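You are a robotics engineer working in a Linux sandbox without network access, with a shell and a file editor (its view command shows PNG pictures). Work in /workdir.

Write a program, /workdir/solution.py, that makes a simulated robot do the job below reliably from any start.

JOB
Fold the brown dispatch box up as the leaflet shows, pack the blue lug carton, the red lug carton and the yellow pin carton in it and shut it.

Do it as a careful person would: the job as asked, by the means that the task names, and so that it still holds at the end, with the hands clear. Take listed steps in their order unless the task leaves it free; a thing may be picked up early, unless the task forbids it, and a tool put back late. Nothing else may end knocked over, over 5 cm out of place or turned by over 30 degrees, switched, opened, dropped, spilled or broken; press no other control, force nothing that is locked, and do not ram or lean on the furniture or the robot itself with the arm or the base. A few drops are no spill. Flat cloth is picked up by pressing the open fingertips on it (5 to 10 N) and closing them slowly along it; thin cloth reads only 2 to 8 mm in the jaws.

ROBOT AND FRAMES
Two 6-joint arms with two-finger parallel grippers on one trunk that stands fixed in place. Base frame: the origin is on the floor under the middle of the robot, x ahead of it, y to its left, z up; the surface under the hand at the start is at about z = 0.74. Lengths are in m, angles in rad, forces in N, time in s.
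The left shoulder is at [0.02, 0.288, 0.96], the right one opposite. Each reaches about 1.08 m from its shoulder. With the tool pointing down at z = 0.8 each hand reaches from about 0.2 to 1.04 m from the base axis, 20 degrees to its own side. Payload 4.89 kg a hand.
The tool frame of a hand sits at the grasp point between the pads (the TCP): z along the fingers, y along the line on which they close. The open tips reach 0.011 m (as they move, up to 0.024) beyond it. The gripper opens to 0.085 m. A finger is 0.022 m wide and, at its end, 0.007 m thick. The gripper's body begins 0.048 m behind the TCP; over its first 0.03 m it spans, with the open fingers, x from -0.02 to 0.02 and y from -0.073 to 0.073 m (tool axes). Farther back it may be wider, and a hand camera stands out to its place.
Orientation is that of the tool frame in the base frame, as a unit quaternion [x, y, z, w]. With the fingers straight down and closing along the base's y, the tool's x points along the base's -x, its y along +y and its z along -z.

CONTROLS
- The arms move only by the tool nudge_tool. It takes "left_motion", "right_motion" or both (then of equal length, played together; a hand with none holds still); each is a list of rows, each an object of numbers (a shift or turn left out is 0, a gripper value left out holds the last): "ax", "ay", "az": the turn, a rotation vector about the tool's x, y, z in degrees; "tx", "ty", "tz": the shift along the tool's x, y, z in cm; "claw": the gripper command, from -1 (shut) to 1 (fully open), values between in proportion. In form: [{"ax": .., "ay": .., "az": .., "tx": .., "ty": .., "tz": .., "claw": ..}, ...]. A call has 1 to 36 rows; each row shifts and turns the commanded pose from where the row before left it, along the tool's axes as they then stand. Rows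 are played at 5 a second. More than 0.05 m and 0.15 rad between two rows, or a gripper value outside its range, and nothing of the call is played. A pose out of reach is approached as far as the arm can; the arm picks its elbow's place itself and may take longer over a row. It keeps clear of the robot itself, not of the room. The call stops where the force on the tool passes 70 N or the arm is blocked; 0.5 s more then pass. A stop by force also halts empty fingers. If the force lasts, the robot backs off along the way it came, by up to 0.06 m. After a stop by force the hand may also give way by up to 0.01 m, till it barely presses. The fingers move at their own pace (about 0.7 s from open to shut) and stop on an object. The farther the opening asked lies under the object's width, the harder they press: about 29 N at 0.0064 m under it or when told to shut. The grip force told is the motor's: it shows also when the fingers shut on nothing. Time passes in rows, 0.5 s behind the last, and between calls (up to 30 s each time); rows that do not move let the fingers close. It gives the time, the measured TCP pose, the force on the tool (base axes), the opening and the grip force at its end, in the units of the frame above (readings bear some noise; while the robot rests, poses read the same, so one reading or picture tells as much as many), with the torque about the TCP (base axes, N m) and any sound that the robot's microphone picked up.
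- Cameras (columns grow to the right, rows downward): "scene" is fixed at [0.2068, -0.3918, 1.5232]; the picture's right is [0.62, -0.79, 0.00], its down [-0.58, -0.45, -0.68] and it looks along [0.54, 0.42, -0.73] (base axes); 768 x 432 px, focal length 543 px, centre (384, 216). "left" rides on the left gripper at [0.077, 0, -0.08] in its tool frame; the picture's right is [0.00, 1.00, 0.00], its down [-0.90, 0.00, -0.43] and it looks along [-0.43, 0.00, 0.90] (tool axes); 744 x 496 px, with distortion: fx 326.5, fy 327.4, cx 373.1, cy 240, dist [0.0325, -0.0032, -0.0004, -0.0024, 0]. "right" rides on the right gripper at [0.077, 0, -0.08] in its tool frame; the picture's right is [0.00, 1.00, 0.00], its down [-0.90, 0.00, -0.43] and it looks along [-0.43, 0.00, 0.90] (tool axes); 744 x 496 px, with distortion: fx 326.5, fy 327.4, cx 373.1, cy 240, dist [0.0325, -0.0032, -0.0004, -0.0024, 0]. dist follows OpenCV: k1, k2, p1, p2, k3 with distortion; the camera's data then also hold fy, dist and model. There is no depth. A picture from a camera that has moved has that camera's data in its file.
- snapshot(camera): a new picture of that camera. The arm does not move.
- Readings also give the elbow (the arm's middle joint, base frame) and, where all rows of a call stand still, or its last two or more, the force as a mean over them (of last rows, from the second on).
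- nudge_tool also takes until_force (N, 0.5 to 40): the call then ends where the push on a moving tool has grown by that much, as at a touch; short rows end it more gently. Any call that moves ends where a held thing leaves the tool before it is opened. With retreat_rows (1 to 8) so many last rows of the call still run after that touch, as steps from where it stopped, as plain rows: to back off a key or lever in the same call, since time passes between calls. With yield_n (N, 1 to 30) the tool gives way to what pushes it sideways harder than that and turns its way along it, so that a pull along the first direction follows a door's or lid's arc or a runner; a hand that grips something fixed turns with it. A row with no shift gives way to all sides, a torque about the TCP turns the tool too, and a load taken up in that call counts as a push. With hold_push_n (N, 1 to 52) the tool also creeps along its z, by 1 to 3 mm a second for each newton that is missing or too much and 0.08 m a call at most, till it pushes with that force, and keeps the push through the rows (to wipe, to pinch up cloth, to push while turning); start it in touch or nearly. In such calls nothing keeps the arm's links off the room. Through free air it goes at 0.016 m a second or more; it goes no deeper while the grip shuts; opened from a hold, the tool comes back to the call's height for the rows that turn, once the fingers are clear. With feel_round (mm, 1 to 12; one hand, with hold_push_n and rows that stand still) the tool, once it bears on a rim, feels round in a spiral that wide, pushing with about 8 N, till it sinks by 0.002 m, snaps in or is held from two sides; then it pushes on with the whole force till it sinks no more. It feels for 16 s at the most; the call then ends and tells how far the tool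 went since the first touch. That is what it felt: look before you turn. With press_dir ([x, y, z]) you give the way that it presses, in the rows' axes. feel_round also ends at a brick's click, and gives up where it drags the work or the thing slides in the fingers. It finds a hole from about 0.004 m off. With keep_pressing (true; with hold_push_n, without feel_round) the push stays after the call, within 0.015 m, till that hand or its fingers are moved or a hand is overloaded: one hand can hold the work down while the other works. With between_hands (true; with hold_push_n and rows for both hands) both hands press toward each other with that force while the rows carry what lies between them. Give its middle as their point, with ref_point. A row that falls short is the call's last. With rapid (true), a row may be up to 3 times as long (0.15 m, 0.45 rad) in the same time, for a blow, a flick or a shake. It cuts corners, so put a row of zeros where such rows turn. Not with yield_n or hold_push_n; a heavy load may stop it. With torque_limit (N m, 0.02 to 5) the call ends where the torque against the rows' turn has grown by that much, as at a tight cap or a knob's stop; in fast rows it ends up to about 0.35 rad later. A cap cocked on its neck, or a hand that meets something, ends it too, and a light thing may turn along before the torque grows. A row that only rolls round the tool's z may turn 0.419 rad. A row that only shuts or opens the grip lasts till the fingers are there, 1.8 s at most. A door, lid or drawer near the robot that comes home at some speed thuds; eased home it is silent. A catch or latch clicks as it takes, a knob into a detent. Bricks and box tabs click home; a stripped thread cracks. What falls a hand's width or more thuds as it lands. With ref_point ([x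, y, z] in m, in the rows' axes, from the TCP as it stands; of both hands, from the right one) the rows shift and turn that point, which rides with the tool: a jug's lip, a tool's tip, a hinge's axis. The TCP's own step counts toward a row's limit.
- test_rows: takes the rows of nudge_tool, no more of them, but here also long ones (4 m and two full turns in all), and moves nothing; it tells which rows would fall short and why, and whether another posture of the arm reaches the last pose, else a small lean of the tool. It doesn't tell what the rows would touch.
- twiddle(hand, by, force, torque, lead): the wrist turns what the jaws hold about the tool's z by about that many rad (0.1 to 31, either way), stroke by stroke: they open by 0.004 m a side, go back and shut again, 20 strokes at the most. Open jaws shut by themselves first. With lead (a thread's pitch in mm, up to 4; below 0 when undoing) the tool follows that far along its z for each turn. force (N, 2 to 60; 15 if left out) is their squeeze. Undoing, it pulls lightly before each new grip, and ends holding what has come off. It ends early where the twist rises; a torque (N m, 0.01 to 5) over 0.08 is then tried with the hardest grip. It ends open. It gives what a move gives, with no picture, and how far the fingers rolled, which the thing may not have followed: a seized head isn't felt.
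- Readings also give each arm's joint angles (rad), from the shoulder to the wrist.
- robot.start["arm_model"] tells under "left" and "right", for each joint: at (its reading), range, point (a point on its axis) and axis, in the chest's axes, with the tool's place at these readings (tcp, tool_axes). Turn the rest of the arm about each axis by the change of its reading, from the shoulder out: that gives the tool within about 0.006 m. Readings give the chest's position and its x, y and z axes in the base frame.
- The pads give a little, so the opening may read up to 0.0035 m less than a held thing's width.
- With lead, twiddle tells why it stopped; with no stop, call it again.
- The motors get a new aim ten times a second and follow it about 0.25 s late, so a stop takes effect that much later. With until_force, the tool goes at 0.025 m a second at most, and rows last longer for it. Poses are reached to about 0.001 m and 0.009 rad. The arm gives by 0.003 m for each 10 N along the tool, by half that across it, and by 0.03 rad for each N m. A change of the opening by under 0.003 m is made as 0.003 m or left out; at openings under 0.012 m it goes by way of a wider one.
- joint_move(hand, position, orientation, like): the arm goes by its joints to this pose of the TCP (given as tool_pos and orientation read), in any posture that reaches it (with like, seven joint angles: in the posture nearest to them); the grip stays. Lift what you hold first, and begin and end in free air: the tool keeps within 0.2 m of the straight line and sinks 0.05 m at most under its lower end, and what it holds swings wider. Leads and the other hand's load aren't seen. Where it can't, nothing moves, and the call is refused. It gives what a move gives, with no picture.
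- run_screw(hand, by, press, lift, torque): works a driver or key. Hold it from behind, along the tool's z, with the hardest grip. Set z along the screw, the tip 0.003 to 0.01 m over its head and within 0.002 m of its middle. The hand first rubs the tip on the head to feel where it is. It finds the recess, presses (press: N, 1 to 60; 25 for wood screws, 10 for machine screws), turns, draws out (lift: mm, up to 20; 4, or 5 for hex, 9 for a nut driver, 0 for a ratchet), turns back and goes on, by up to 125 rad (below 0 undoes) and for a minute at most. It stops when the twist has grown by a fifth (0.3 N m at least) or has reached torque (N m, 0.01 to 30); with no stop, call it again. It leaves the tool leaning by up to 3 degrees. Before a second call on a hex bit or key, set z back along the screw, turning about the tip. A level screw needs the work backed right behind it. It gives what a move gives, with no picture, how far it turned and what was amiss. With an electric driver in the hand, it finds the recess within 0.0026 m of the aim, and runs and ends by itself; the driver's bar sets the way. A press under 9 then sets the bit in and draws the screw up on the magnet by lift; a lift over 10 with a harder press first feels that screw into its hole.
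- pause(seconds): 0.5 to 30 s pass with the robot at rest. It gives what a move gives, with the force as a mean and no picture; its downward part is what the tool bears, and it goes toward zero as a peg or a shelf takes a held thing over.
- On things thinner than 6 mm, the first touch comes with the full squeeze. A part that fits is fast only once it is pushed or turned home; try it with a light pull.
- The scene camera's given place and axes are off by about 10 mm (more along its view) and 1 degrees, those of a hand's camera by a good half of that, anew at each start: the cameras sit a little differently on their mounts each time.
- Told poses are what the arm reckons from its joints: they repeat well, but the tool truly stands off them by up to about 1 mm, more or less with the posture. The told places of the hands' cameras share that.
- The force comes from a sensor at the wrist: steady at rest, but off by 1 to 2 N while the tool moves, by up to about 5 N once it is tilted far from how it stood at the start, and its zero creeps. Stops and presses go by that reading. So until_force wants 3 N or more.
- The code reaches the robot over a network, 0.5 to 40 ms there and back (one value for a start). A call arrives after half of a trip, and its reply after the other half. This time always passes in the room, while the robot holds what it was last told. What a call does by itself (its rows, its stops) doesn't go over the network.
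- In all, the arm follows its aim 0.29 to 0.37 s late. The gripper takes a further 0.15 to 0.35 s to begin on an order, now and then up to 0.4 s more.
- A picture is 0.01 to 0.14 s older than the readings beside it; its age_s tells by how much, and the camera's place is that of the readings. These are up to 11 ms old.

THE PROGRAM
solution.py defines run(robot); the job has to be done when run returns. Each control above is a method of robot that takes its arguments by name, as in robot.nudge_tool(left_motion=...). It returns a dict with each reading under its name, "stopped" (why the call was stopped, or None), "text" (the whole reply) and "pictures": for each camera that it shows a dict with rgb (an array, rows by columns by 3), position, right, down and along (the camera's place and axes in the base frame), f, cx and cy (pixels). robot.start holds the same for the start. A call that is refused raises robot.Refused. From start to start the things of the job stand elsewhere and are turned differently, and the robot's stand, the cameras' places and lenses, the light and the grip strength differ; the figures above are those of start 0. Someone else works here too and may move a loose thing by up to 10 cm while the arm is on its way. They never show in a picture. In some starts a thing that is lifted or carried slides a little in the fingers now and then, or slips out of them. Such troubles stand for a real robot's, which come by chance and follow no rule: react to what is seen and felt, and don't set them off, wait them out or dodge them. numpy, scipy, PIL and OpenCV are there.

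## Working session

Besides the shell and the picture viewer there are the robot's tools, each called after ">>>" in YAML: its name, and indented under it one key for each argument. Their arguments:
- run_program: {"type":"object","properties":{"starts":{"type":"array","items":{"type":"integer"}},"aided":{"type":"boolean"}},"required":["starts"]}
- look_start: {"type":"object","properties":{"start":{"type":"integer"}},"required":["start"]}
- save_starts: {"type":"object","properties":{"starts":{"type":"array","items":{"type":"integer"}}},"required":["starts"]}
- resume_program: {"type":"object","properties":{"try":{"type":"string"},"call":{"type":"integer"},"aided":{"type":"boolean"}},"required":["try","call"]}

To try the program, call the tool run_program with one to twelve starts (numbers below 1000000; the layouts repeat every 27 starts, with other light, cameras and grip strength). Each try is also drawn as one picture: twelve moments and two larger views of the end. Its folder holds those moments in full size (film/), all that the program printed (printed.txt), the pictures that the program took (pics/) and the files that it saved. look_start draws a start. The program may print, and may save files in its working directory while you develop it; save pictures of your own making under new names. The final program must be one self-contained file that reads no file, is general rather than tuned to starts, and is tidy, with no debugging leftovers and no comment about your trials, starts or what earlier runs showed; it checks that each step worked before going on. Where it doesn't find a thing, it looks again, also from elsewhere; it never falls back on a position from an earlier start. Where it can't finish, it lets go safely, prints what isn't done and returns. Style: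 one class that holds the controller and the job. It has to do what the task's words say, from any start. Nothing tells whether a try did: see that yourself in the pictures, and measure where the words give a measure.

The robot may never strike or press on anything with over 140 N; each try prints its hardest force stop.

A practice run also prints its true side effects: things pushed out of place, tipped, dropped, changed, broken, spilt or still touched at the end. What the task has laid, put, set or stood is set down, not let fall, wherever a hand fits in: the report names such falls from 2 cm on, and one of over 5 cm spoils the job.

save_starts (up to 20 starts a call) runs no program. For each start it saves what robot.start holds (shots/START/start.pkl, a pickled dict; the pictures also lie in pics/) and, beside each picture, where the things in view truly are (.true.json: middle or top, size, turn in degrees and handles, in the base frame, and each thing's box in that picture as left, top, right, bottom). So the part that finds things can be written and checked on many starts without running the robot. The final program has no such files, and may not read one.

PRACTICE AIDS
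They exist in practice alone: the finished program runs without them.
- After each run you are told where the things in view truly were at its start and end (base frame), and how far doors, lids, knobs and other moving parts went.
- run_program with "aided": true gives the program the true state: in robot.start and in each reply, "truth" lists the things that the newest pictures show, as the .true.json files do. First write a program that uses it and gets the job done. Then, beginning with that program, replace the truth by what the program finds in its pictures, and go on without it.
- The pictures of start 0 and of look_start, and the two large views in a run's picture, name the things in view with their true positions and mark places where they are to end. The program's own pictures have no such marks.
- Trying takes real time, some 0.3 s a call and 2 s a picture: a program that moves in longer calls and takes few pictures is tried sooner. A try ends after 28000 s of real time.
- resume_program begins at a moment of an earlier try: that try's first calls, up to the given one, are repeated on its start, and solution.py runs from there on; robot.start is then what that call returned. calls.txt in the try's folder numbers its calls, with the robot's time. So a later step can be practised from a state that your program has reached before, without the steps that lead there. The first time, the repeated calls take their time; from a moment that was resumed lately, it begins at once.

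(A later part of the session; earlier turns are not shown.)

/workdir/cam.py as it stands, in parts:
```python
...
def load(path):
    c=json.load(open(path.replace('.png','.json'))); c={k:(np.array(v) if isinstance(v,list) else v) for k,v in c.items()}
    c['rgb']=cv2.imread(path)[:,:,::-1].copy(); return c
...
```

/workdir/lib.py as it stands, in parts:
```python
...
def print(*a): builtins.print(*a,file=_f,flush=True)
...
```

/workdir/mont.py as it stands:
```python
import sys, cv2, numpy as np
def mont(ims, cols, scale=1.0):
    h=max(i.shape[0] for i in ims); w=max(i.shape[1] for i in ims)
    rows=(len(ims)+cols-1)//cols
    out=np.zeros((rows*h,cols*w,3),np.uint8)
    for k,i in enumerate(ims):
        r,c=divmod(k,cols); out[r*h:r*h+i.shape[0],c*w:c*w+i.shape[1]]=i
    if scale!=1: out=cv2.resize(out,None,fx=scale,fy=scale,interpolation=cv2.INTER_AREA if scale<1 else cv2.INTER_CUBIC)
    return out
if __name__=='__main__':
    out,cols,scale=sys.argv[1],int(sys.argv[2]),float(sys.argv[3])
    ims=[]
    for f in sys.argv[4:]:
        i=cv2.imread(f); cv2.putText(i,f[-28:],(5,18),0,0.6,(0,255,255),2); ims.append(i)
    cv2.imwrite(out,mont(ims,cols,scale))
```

```bash
cd /workdir; ls runs; for n in 020 021 028 029 030 032; do echo "=== $n"; sed -n '/^def run(robot)/,$p' runs/${n}_start*/solution.py; done
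```

```text
003_start3
004_start3
005_start3
006_start3
007_start3
008_start3
009_start3
010_start3
011_start3
012_start3
013_start3
014_start3
015_start3
016_start3
017_start3
018_start3
019_start3
020_start3
021_start3
022_start3
023_start3
024_start3
025_start3
026_start3
027_start3
028_start3
029_start3
030_start3
031_start3
032_start3
033_start0
033_start1
033_start5
=== 020
def run(robot):
    c=D(robot); c.snap('left'); c.locate()
    c.hold('right',0,-50,30,8)
    c.ear2('left',-1); c.ear2('left',1); c.park('left'); c.park('right'); c.snap('right')
    c.hold('left',0,50,30,8)
    c.ear2('right',-1); c.ear2('right',1); c.park('right'); c.park('left'); c.snap('right'); c.snap('left'); c.show(); c.locate()
    c.holdR('left',15,28,c.tool('left',out=5,back=-20,x=[cos(rad(25)),sin(rad(25)),0]))
    c.roll('right',v=-22)
    c.crimp('right',v=-22)
=== 021
def run(robot):
    c=D(robot); c.snap('right'); c.locate(); h='right'; v=-22
    o=lambda t:c.st(h,(t,c.last[h+'_opening'],c.last[h+'_grip_force']))
    c.by('left',[0,0,0.002]); c.move(left=[],hold=10,hold_push_n=25,keep_pressing=True); c.st('left','press')
    c.grip(h,26); o('open')
    c.path(h,[c.N(h,-75.5,7,24,0,v)],step=0.004); o('low')
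    c.path(h,[c.N(h,-75.5,7,16,0,v)],step=0.004,claw=-1,hold=4); o('squeeze')
    for z in (8.5,10,11.5,13):
        c.path(h,[c.N(h,-75.5,z,13,0,v)],step=0.004); o(z)
    c.snap(h)
    for z in (9,6,4):
        c.path(h,[c.N(h,-75.5,z,10,0,v)],step=0.004); o(z)
    c.grip(h,30); o('open'); c.up(h); c.grip(h,0)
    c.path(h,[(-70,v,60),(-70,v,52)],c.tool(h)); 
    for z in (48,45,42,39): c.path(h,[(-70,v,z)],c.tool(h)); o(z)
    c.up(h); c.park('left'); c.park('right'); o('end'); c.snap(h)
=== 028
def run(robot):
    c=D(robot); c.snap('right'); c.locate(); c.show()
    l,r='left','right'
    R=rot([0,1,0],-22)@frame(-UP,[0,1,0])
    G=((-15,96.5,22),R); back=lambda G,d:(A(G[0])-G[1][:,2]*d,G[1])
    c.path(l,[back(G,90),G],claw=30/42.5-1); c.grip(l,0); c.st(l,'pinch %.4f'%c.last['left_opening'])
    c.path(r,[((200,-190,110),c.tool(r,out=45))],claw=-1)
    c.path(l,[c.about(G,(-75,0),-a) for a in (5,10,14)],step=0.01); c.snap('scene'); c.st(l,'tilted')
    c.path(r,[((195,-150,50),c.tool(r,out=45)),((195,-140,30),c.tool(r,out=45)),((195,-112,30),c.tool(r,out=45)),c.bar(r,-1,24)]); c.st(r,'under')
    c.path(l,[c.about(G,(-75,0),-a) for a in (10,5,0)]+[(A(G[0])-3*UP,R)],step=0.005); c.st(l,'down')
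    for a in (35,50,65,80,90,96):
        c.path(r,[c.bar(r,-1,a-6),c.bar(r,-1,a)],step=0.015); c.st(r,a)
    c.snap('scene'); c.wait(3)
    c.path(r,[c.bar(r,-1,a) for a in (85,70,55,40,30)]+[c.bar(r,-1,30,dv=50)],step=0.02); c.snap(r); c.st(r,'off')
    c.path(r,[((170,-200,150),c.tool(r,out=18))])
    c.path(l,[G]); O=c.O.copy()
    for a in (10,20,30,40,46):
        c.O=O+A([-0.085*min(a/30,1),0,0]); c.path(l,[c.about((A(G[0])+UP*(1.5 if a<40 else 0),R),(74,0),a)],step=0.015); c.st(l,a)
    c.snap('scene'); c.snap(r); c.show(); print(c.O,c.now.get('LID'))
=== 029
def run(robot):
    c=D(robot); c.snap('right'); c.lidframe(); c.show()
    l,r='left','right'
    G=c.loc(l); back=lambda G,d:(A(G[0])-G[1][:,2]*d,G[1])
    c.hold(r,190,-40,18,depth=17)
    c.grip(l,30); c.path(l,[back(G,70)]); c.st(l,'released')
    c.path(l,[((130,190,160),c.tool(l))],claw=-1)
    f=c.flat(l,(200,91),(0,1),38,152,12); next(f); next(f,0)
    c.up(r,100); c.path(r,[(200,-146,100)],c.tool(r))
    f=c.flat(r,(200,-91),(0,-1),38,152,12); next(f); c.hold(l,190,40,18,depth=17); next(f,0)
    c.up(l,90); c.hold(l,180,35,22,depth=17)
    f=c.flat(r,(255.5,-35),(1,0),38,92,0.5,R=c.tool(r,x=[-1,0,0]),low=-3); next(f); next(f,0)
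    c.path(r,[((200,-200,150),c.tool(r,out=18))])
    c.up(l,130); c.snap(r); c.snap('scene'); c.show()
    c.path(l,[((130,170,170),c.tool(l)),back(G,70),G],claw=30/42.5-1); c.grip(l,0); c.st(l,'pinch %.4f'%c.last['left_opening'])
    O=c.O.copy()
    for a in (6,16,26,36,46):
        c.O=O+A([0.04*min(a/36,1),0,0]); c.path(l,[c.about((A(G[0])+UP*(1.5 if a<40 else 0),G[1]),(74,0),-a)],step=0.015); c.st(l,a)
    c.grip(l,30); c.path(l,[back(c.loc(l),80)]); c.snap(r); c.snap('scene'); c.show(); print(c.O)
=== 030
def run(robot):
    c=D(robot); c.snap('right'); c.locate(); c.show()
    l,r='left','right'
    c.corner(l); c.close(r); c.snap('scene')
    c.path(l,[(-90,100,80),(-100,200,130)],c.loc(l)[1]); c.wait(5); c.st(r,'free')
    R=c.tool(r,x=[-1,0,0])
    c.path(r,[(-40,0,100),(-40,0,75)],R)
    for z in (65,55,48,44,41): c.path(r,[(-40,0,z)],R,step=0.005); c.st(r,z)
    c.up(r,150); c.st(r,'off'); c.path(r,[(-40,-150,160)],R); c.snap(r)
    for k in range(4): c.wait(30); c.snap(r); c.show(); print([c.now[n]['now'] for n in ('BW','LID','FLAP') if n in c.now])
=== 032
def run(robot):
    c=D(robot); c.snap('right'); c.locate(); c.show()
    l,r='left','right'; R=c.tool(r,x=[-1,0,0]); h=r; s=c; v=-25
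    def an(tag=''):
        c.snap(r); print(tag,c.last['t'],[(n,c.now[n]['now']) for n in ('BW','LID','FLAP','RW') if n in c.now])
    E=lambda a:A([cos(rad(a)),0,sin(rad(a))]); X=A([11,0,0.])
    Fl=lambda b,phi,d,hu:A([hu,v,46.5])+136.5*E(180-b)+d*E(180-b+phi)+1.5*E(90-b+phi)-X
    for b,phi,d,hu in ((26,50,10,74),(27,50,25,74),(27,65,25,76),(27,80,25,78),(25,102,25,79),(21,102,25,79),(17,102,25,79),(13,102,25,79)):
        s.path(h,[Fl(b,phi,d,hu)],R,step=0.006); s.st(h,(b,phi,d))
    p=Fl(13,102,25,79)
    s.path(h,[p+[-14,0,2],p+[-14,0,40],(-45,-25,92)],R,step=0.01); an('let go')
    for z in (80,74,68,62,56,50,46,43):
        c.path(r,[(-45,-25,z)],R,step=0.005); c.st(r,z)
        if c.last['right_force'][2]>15: break
    c.path(l,[(-90,100,80),(-100,200,130)],c.loc(l)[1]); an('holder off')
    c.path(r,[(-45,-25,130)],R); an('off')
    for t in (0.5,0.5,1,2,4,8,15,30,30): c.wait(t); an(t)
```

View /workdir/start0/pics/000_scene.png

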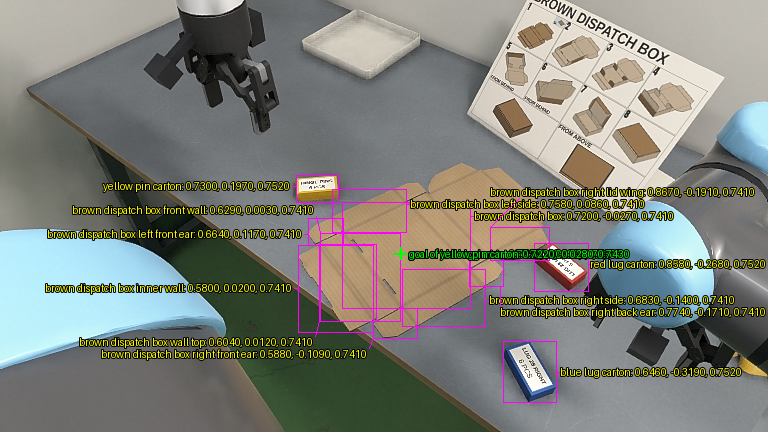

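```bash
cd /workdir; ls shots/0 shots/0/*; python3 -c "
import json
d=json.load(open('shots/0/'+[f for f in __import__('os').listdir('shots/0') if 'scene' in f and 'true' in f][0])) if any('true' in f for f in __import__('os').listdir('shots/0')) else None
print(json.dumps(d)[:3500])
"
```

```text
shots/0/start.pkl

shots/0:
pics
start.pkl

shots/0/pics:
000_left.json
000_left.png
000_left.true.json
000_right.json
000_right.png
000_right.true.json
000_scene.json
000_scene.png
000_scene.true.json
null
```

```bash
cd /workdir; python3 -c "
import json,numpy as np
d=json.load(open('shots/0/pics/000_scene.true.json'))
print(type(d)); 
L=d if isinstance(d,list) else d.get('things',d)
for t in L[:40]: print(json.dumps(t)[:260])
"
```

```text
<class 'dict'>
{"name": "brown dispatch box", "centre": [0.72, -0.027, 0.741], "size": [0.193, 0.148, 0.003], "yaw": -108.0, "tilt": 0, "foot_top_z": [0.74, 0.743], "box": [342, 202, 470, 308]}
{"name": "blue lug carton", "centre": [0.646, -0.319, 0.752], "size": [0.042, 0.08, 0.024], "yaw": 148.0, "tilt": 0, "foot_top_z": [0.74, 0.764], "box": [503, 341, 556, 402]}
{"name": "brown dispatch box inside", "top": [0.722, -0.028, 0.743], "size": [0.166, 0.111], "yaw": -108.0}
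{"name": "red lug carton", "centre": [0.858, -0.268, 0.752], "size": [0.042, 0.08, 0.024], "yaw": -14.0, "tilt": 0, "foot_top_z": [0.74, 0.764], "box": [534, 243, 588, 291]}
{"name": "yellow pin carton", "centre": [0.73, 0.197, 0.752], "size": [0.042, 0.08, 0.024], "yaw": -134.0, "tilt": 0, "foot_top_z": [0.74, 0.764], "box": [296, 175, 338, 202]}
{"name": "brown dispatch box inner wall", "centre": [0.58, 0.02, 0.741], "handles": [[0.566, 0.024, 0.741]], "moves": "turns", "axis": [0.32, 0.95, 0.0], "pivot": [0.601, 0.013, 0.741], "now": 0.0, "shut_open": [90.0, 0.0], "box": [298, 245, 373, 332]}
{"name": "brown dispatch box left front ear", "centre": [0.664, 0.117, 0.741], "handles": [[0.64, 0.115, 0.741]], "moves": "turns", "axis": [0.32, 0.95, 0.0], "pivot": [0.691, 0.109, 0.741], "now": -0.0, "shut_open": [90.0, 0.0], "box": [308, 218, 343, 245]}
{"name": "brown dispatch box wall top", "centre": [0.604, 0.012, 0.741], "moves": "turns", "axis": [0.32, 0.95, 0.0], "pivot": [0.607, 0.01, 0.741], "now": -0.0, "shut_open": [90.0, 0.0], "box": [319, 244, 376, 321]}
{"name": "brown dispatch box right side", "centre": [0.683, -0.14, 0.741], "moves": "turns", "axis": [-0.95, 0.32, 0.0], "pivot": [0.69, -0.119, 0.741], "now": 0.0, "shut_open": [90.0, 0.0], "box": [402, 269, 485, 326]}
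{"name": "brown dispatch box front wall", "centre": [0.629, 0.003, 0.741], "moves": "turns", "axis": [0.32, 0.95, 0.0], "pivot": [0.65, -0.004, 0.741], "now": -0.0, "shut_open": [90.0, 0.0], "box": [320, 233, 400, 321]}
{"name": "brown dispatch box right back ear", "centre": [0.774, -0.171, 0.741], "handles": [[0.793, -0.173, 0.741]], "moves": "turns", "axis": [-0.32, -0.95, 0.0], "pivot": [0.749, -0.163, 0.741], "now": 0.0, "shut_open": [90.0, 0.0], "box": [469, 258, 503, 28
{"name": "brown dispatch box right front ear", "centre": [0.588, -0.109, 0.741], "handles": [[0.569, -0.098, 0.741]], "moves": "turns", "axis": [0.32, 0.95, 0.0], "pivot": [0.615, -0.118, 0.741], "now": -0.0, "shut_open": [90.0, 0.0], "box": [373, 308, 417, 33
{"name": "brown dispatch box left side", "centre": [0.758, 0.086, 0.741], "moves": "turns", "axis": [0.95, -0.32, 0.0], "pivot": [0.751, 0.064, 0.741], "now": 0.0, "shut_open": [90.0, 0.0], "box": [332, 189, 406, 232]}
{"name": "brown dispatch box right lid wing", "centre": [0.867, -0.191, 0.741], "handles": [[0.873, -0.206, 0.741]], "moves": "turns", "axis": [-0.95, 0.32, 0.0], "pivot": [0.87, -0.174, 0.741], "now": 0.0, "shut_open": [90.0, 0.0], "box": [490, 227, 549, 260]
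```

```bash
cd /workdir; python3 mont.py v/a.png 3 0.66 shots/{3,20,18}/pics/000_scene.png shots/{3,20,18}/pics/000_left.png shots/{3,20,18}/pics/000_right.png
```

```text
(no output)
```

View /workdir/v/a.png

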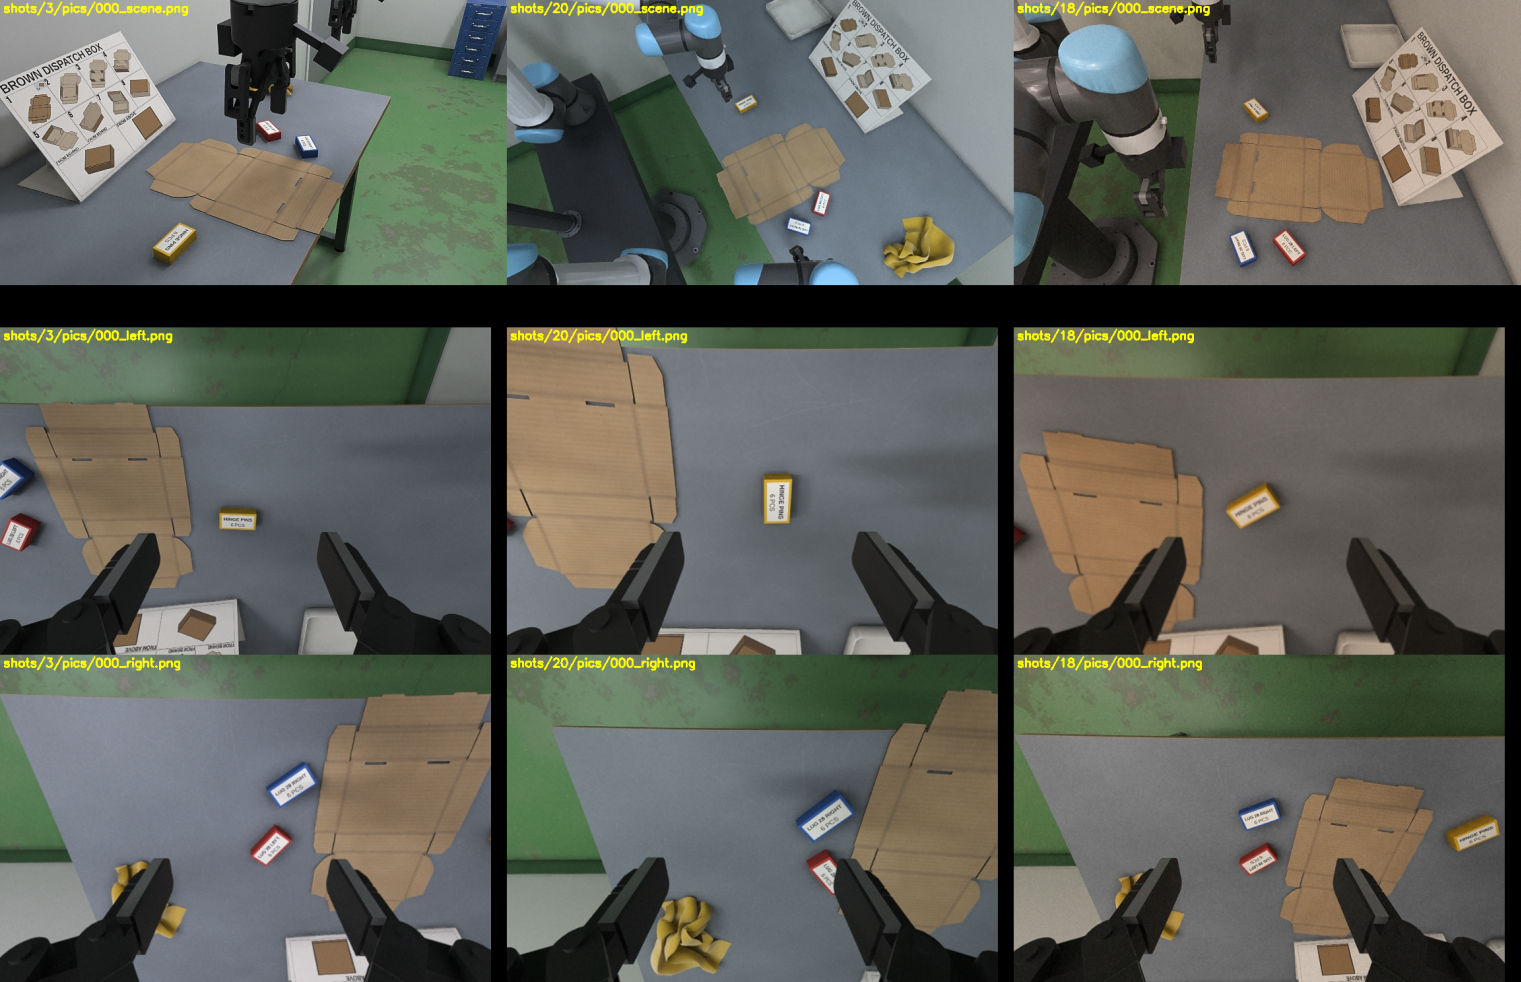

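```bash
cd /workdir; for n in 033_start0 020_start3 021_start3; do echo == $n; cat $(find runs/$n -name log.txt) | sed 's/box\[.*//' | cut -c1-170 | head -62; done
```

```text
== 033_start0
 t 0.0  
hold l 9.4 p [ 0.1 40.1  5.1] e [ 0.1  0.1 16.3] F [-10.6, 3.8, 35.0] oF 0.7  
pre r 11.5 p [  -0.9 -152.6    0.6] e [-3.5 -7.8  1.6] F [-11.2, -24.2, 7.1] oF 33.9  
45 r 12.8 p [  -0.6 -139.8   30.1] e [-2.5 -5.9  4.6] F [-9.3, -19.6, 11.8] oF 32.6 RS=41 
free r 14.9 p [   0.  -157.3    1.1] e [0.1 0.2 0.1] F [0.7, 0.1, 0.1] oF 34.0 RS=15 
peak r 19.6 p [ -0.  -76.3  19. ] e [-1.1 -3.   7.3] F [-7.2, -12.2, 16.6] oF 32.8 RBE=-41 RFE=-41 RS=151 
dwelt r 32.1 p [  0.4 -74.2  15.3] e [-0.1 -1.1  3.6] F [-2.4, -6.3, 8.3] oF 32.7 RBE=-72 RFE=-72 RS=159 
rest r 35.7 p [  -0.5 -134.5   89.6] e [-0.4  0.7 -0.4] F [0.8, 0.2, -0.9] oF 33.3 RBE=-41 RFE=-41 RS=95 
rest 35.7 94.6
('held', 90, 0.5) 42.3 89.5
rest 44.1 89.4
('held', 90, 4) 51.8 89.3
rest 54.5 89.4
('held', 90, 12) 69.9 89.4
rest 71.6 89.4
('held', 80, 0.5) 75.5 80.9
rest 78.3 82.6
('held', 80, 4) 85.7 80.7
rest 88.2 82.5
('held', 80, 12) 103.7 81.3
rest 105.5 82.2
('held', 80, 30) 139.0 81.4
rest 140.8 82.1
== 020_start3
hold r 103.5 p [ -0.4 -50.8   7.9] e [-0.5 -0.8  7.3] F [-3.3, 0.5, 17.4] oF -0.6 LBE=-33 LFE=-33 LS=90 RBE=-37 RFE=-37 RS=93 
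pinch 0.0029 l 109.3 p [-109.7  100.3   21.9] e [0.1 0.1 0.3] F [0.3, -0.3, -0.1] oF 17.6 LBE=-33 LFE=-6 LS=91 RBE=-37 RFE=-37 RS=93 
ear peak l 130.7 p [-36.5  78.5  21.5] e [-0.1  0.2  0.3] F [-0.4, -1.1, -0.8] oF 17.8 LBE=-33 LFE=153 LS=91 RBE=-37 RFE=-37 RS=93 
ear rest l 136.8 p [-71.2  57.   90.3] e [-0.1  1.1 -0.5] F [-0.4, -0.3, -0.9] oF 17.7 LBE=-33 LFE=89 LS=90 RBE=-37 RFE=-37 RS=93 
pinch 0.0029 l 143.7 p [109.9 100.8  20.7] e [ 0.2  0.6 -0.9] F [0.3, -0.2, 0.3] oF 17.9 LBE=-6 LFE=89 LS=91 RBE=-37 RFE=-37 RS=93 
ear peak l 165.1 p [36.1 79.  20.5] e [-0.1  0.7 -0.7] F [-1.5, -2.3, -0.5] oF 17.1 LBE=153 LFE=89 LS=90 RBE=-37 RFE=-37 RS=93 
ear rest l 170.8 p [71.1 57.6 89.6] e [ 0.2  1.8 -1.2] F [0.0, -0.3, -0.8] oF 17.2 LBE=89 LFE=89 LS=90 RBE=-37 RFE=-37 RS=93 
hold l 180.7 p [ 0.9 51.1  8.1] e [0.9 1.2 7.5] F [-4.4, 1.4, 16.5] oF 0.8 LBE=89 LFE=89 LS=90 RBE=-37 RFE=-37 RS=93 
pinch 0.0029 r 186.7 p [-110.3 -100.2   22.1] e [-0.4  0.   0.5] F [1.4, 0.4, 1.9] oF 16.4 LBE=89 LFE=89 LS=90 RBE=-37 RFE=-6 RS=91 
ear peak r 208.1 p [-36.  -77.9  22.2] e [0.2 0.4 1. ] F [1.8, 3.8, 1.0] oF 16.1 LBE=89 LFE=89 LS=90 RBE=-37 RFE=152 RS=90 
ear rest r 214.7 p [-71.5 -56.2  91. ] e [-0.5 -0.3  0.2] F [0.6, -0.1, 0.0] oF 16.1 LBE=89 LFE=89 LS=90 RBE=-37 RFE=88 RS=90 
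pinch 0.0032 r 221.6 p [ 109.1 -102.3   21.9] e [-0.6 -1.9  0.3] F [-0.8, -2.9, 0.4] oF 15.8 LBE=89 LFE=89 LS=90 RBE=-5 RFE=88 RS=91 
ear peak r 242.9 p [ 36.1 -79.7  21.8] e [-0.2 -1.4  0.6] F [-1.6, 2.0, 2.1] oF 14.8 LBE=89 LFE=89 LS=90 RBE=154 RFE=88 RS=91 
ear rest r 248.4 p [ 70.9 -57.8  90.6] e [-0.2 -1.9 -0.2] F [-0.6, -0.4, 0.1] oF 14.9 LBE=89 LFE=89 LS=90 RBE=90 RFE=88 RS=91 
 t 254.8 LBE=89 LFE=89 LS=90 RBE=90 RFE=88 RS=91 
hold l 259.6 p [15.7 28.9  6.1] e [ 0.7  1.  11. ] F [-7.4, 2.4, 26.6] oF 0.8 LBE=89 LFE=89 LS=90 RBE=90 RFE=88 RS=91 
up r 268.2 p [-84.2 -24.   80.3] e [-0.4 -1.9  0.5] F [-2.7, -1.4, 0.4] oF 26.4 FW=86 IW=6 LBE=89 LFE=89 LS=90 RBE=90 RFE=89 RS=91 WT=7 
(-72, 81) r 269.4 p [-72.9 -23.4  80.5] e [-0.9 -1.3 -0.5] F [-2.9, 0.1, 0.0] oF 26.3 FW=91 IW=8 LBE=89 LFE=90 LS=90 RBE=90 RFE=90 RS=91 WT=10 
(-62, 79) r 270.7 p [-63.1 -23.3  79.1] e [-1.1 -1.3  0.1] F [-5.2, -0.2, 0.6] oF 26.1 FW=91 IW=12 LBE=89 LFE=94 LS=90 RBE=90 RFE=94 RS=91 WT=18 
(-52, 74) r 271.9 p [-53.2 -23.6  74.4] e [-1.2 -1.5  0.4] F [-4.4, -0.6, 1.8] oF 25.6 FW=91 IW=13 LBE=89 LFE=95 LS=90 RBE=90 RFE=95 RS=90 WT=31 
(-44, 66) r 273.1 p [-44.8 -23.5  66.9] e [-0.8 -1.5  0.9] F [-3.6, 1.5, 2.9] oF 25.9 FW=91 IW=12 LBE=89 LFE=96 LS=90 RBE=90 RFE=96 RS=90 WT=47 
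(-39, 56) r 274.4 p [-39.6 -23.6  57.5] e [-0.7 -1.6  1.5] F [-2.5, -0.1, 3.7] oF 25.9 FW=91 IW=12 LBE=89 LFE=96 LS=90 RBE=90 RFE=96 RS=90 WT=64 
(-36, 46) r 275.6 p [-36.1 -23.7  48.6] e [-0.2 -1.7  2.6] F [-2.7, 0.1, 4.2] oF 25.8 FW=91 IW=11 LBE=89 LFE=96 LS=90 RBE=90 RFE=96 RS=90 WT=79 
(-37, 38) r 276.6 p [-36.4 -23.8  41.3] e [ 0.5 -1.8  3.3] F [0.2, 0.2, 6.2] oF 25.4 FW=91 IW=11 LBE=89 LFE=96 LS=90 RBE=90 RFE=95 RS=90 WT=92 
(-40, 30) r 277.7 p [-38.2 -23.6  34.2] e [ 1.7 -1.6  4.2] F [1.6, 0.2, 7.8] oF 25.4 FW=91 IW=18 LBE=89 LFE=94 LS=91 RBE=90 RFE=94 RS=91 WT=98 
dwelt r 286.2 p [-38.7 -23.8  34. ] e [ 1.2 -1.8  4. ] F [0.9, 0.2, 6.9] oF 25.5 FW=91 IW=20 LBE=89 LFE=91 LS=91 RBE=90 RFE=91 RS=91 WT=99 
rest r 290.1 p [-130.1  -23.4   84. ] e [-0.2 -1.4  0. ] F [0.4, -0.1, -0.2] oF 25.5 FW=52 IW=8 LBE=89 LFE=91 LS=91 RBE=90 RFE=91 RS=91 WT=58 
in r 295.2 p [-42.  -23.8  55.9] e [-1.6 -1.8  0.3] F [-2.1, 0.9, -0.5] oF 25.2 FW=81 IW=8 LBE=89 LFE=90 LS=91 RBE=90 RFE=91 RS=91 WT=58 
(72, 55, 0.0727, 1.0) r 296.6 p [-48.5 -24.   53.3] e [-0.6 -1.9  0.5] F [-0.9, 1.7, 0.5] oF 25.3 FW=83 IW=8 LBE=89 LFE=90 LS=91 RBE=90 RFE=91 RS=91 WT=58 
(60, 53, 0.0608, 1.2) r 297.9 p [-54.  -24.   48.7] e [-0.8 -1.9 -0.3] F [0.4, 1.8, 0.3] oF 25.4 FW=82 IW=8 LBE=89 LFE=90 LS=91 RBE=90 RFE=91 RS=91 WT=58 
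(52, 45, 0.052, 0.8) r 299.3 p [-54.4 -23.7  43.3] e [ 0.  -1.6  0.1] F [-0.5, 2.2, 0.7] oF 25.3 FW=84 IW=8 LBE=89 LFE=90 LS=91 RBE=90 RFE=91 RS=91 WT=64 
(47, 32, 0.0464, 0.5) r 301.2 p [-53.6 -24.   36.6] e [ 0.2 -2.   1.1] F [0.7, 2.0, 2.1] oF 25.1 FW=87 IW=10 LBE=89 LFE=90 LS=91 RBE=90 RFE=91 RS=91 WT=78 
(43, 20, 0.0445, 0.5) r 303.6 p [-53.9 -24.1  28.5] e [ 0.2 -2.   0.8] F [0.5, 0.0, 2.5] oF 25.1 FW=90 IW=12 LBE=89 LFE=90 LS=91 RBE=90 RFE=91 RS=91 WT=92 
  >> ['stopped in row 5 (right hand): the held thing left the tool; the commanded pose is now the measured one']
(36, 10, 0.0353, 3.9) r 305.8 p [-56.4 -23.7  24.3] e [0. 0. 0.] F [1.3, -0.9, 3.4] oF 4.5 FW=88 IW=26 LBE=89 LFE=90 LS=91 RBE=90 RFE=90 RS=91 WT=98 
  >> ['stopped in row 4 (right hand): the held thing left the tool; the commanded pose is now the measured one']
(28, 4, 0.0275, 2.9) r 307.7 p [-59.9 -22.2  17.2] e [0. 0. 0.] F [1.5, -0.3, 2.5] oF 1.4 FW=88 IW=48 LBE=89 LFE=90 LS=91 RBE=90 RFE=90 RS=91 WT=98 
  >> ['stopped in row 3 (right hand): the held thing left the tool; the commanded pose is now the measured one']
(20, 0, 0.022, 4.1) r 310.2 p [-64.9 -21.8  15.3] e [0. 0. 0.] F [-0.6, -0.5, 0.0] oF 0.7 FW=89 IW=60 LBE=89 LFE=90 LS=91 RBE=90 RFE=90 RS=91 WT=97 
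(14, 0, 0.0196, 21.9) r 311.5 p [-67.2 -22.3  15.4] e [ 0.5 -0.2  1.1] F [2.3, -0.8, 2.6] oF 0.7 FW=88 IW=72 LBE=89 LFE=90 LS=91 RBE=90 RFE=90 RS=91 WT=90 
(8, 0, 0.018, 34.2) r 312.8 p [-69.3 -22.3  15.5] e [ 1.3 -0.2  1.3] F [2.5, 0.2, 2.5] oF 0.6 FW=88 IW=80 LBE=89 LFE=90 LS=91 RBE=90 RFE=90 RS=91 WT=84 
('shut', 0.018) r 314.0 p [-69.5 -22.3  15.6] e [ 1.1 -0.2  1.4] F [1.9, -0.4, 2.4] oF 0.7 FW=88 IW=82 LBE=89 LFE=90 LS=91 RBE=90 RFE=90 RS=91 WT=83 
== 021_start3
press l 317.5 p [18.6 29.1  6. ] e [-1.2 -0.2 -2.9] F [5.2, 4.2, 24.0] oF 2.1 FW=88 IW=85 LBE=89 LFE=90 LS=91 RBE=90 RFE=90 RS=91 WT=81 
('open', 0.0265, 1.0) r 319.2 p [-68.3 -21.1  15.1] e [-0.8  0.  -0.7] F [1.3, -0.5, 2.3] oF 24.3 FW=88 IW=77 LBE=89 LFE=90 LS=91 RBE=90 RFE=90 RS=91 WT=82 
('low', 0.0265, 0.9) r 320.4 p [-65.5 -22.2   6.4] e [-1.7 -0.4 -0.6] F [1.8, -0.4, 2.3] oF 24.1 FW=88 IW=75 LBE=89 LFE=90 LS=91 RBE=90 RFE=90 RS=91 WT=85 
('squeeze', 0.0092, 36.7) r 322.2 p [-71.5 -22.    7.2] e [-3.6 -0.1 -0.1] F [-5.8, -1.8, 5.0] oF 23.5 FW=90 IW=110 LBE=89 LFE=90 LS=91 RBE=90 RFE=90 RS=91 WT=70 
(8.5, 0.0092, 36.6) r 323.1 p [-71.5 -22.    7.2] e [-2.2 -0.1 -1.6] F [-2.3, 0.2, 0.9] oF 23.8 FW=90 IW=110 LBE=89 LFE=90 LS=91 RBE=90 RFE=90 RS=91 WT=70 
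(10, 0.0092, 36.7) r 323.9 p [-71.5 -22.1   7.2] e [-2.2 -0.2 -3.1] F [-2.2, 1.0, -4.4] oF 24.6 FW=90 IW=110 LBE=89 LFE=90 LS=91 RBE=90 RFE=90 RS=91 WT=70 
(11.5, 0.0092, 36.9) r 324.7 p [-71.5 -22.3   7.7] e [-2.1 -0.4 -4.1] F [-2.3, 0.5, -6.4] oF 25.1 FW=90 IW=110 LBE=89 LFE=90 LS=91 RBE=90 RFE=90 RS=91 WT=70 
(13, 0.0092, 36.7) r 325.6 p [-71.5 -22.4   9. ] e [-2.1 -0.5 -4.3] F [-1.2, -2.9, -8.1] oF 25.8 BW=1 FW=90 IW=110 LBE=89 LFE=90 LS=91 RBE=90 RFE=90 RS=91 WT=70 
(9, 0.0092, 37.3) r 326.6 p [-71.5 -22.5   7.2] e [-0.7 -0.6 -2.1] F [-1.8, -0.6, -4.9] oF 24.0 FW=90 IW=110 LBE=89 LFE=90 LS=91 RBE=90 RFE=90 RS=91 WT=70 
(6, 0.0092, 36.6) r 327.5 p [-71.6 -22.4   7.2] e [-0.8 -0.5  0.9] F [-2.2, -1.8, 2.2] oF 24.0 FW=90 IW=110 LBE=89 LFE=90 LS=91 RBE=90 RFE=90 RS=91 WT=70 
(4, 0.0092, 36.5) r 328.3 p [-71.6 -22.4   7.2] e [-0.8 -0.5  2.9] F [-3.9, -2.6, 7.0] oF 23.6 FW=90 IW=110 LBE=89 LFE=90 LS=91 RBE=90 RFE=90 RS=91 WT=70 
('open', 0.0301, 0.1) r 329.9 p [-71.9 -22.3   3. ] e [-1.1 -0.4 -1.3] F [0.0, -0.3, 1.5] oF 24.4 FW=90 IW=103 LBE=89 LFE=90 LS=91 RBE=90 RFE=90 RS=91 WT=76 
  >> ['heard: click, click']
(48, 0.0, 29.1) r 335.1 p [-71.2 -22.2  48.6] e [-0.8 -0.2  0.6] F [-0.7, -0.7, 4.6] oF 24.1 FW=90 IW=98 LBE=89 LFE=90 LS=91 RBE=90 RFE=90 RS=91 WT=81 
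(45, 0.0, 26.9) r 335.9 p [-70.3 -22.2  48.5] e [ 0.1 -0.2  3.5] F [-1.3, -2.4, 11.2] oF 23.8 FW=90 IW=98 LBE=89 LFE=90 LS=91 RBE=90 RFE=90 RS=91 WT=81 
(42, 0.0, 26.8) r 336.7 p [-70.1 -22.2  48. ] e [ 0.3 -0.2  6. ] F [-3.5, -2.9, 17.3] oF 23.4 FW=91 IW=94 LBE=89 LFE=90 LS=91 RBE=90 RFE=90 RS=91 WT=84 
(39, 0.0, 27.3) r 337.6 p [-69.8 -22.1  47.8] e [ 0.5 -0.1  8.8] F [-2.7, -2.1, 22.0] oF 23.3 FW=91 IW=92 LBE=89 LFE=90 LS=91 RBE=90 RFE=90 RS=91 WT=88 
('end', 0.0, 28.7) r 345.7 p [   0.5 -170.5  106.8] e [ 0.9 -0.5 -3.2] F [-0.1, 0.2, 0.3] oF -0.7 FW=89 IW=91 LBE=89 LFE=90 LS=91 RBE=90 RFE=90 RS=91 WT=88 
```

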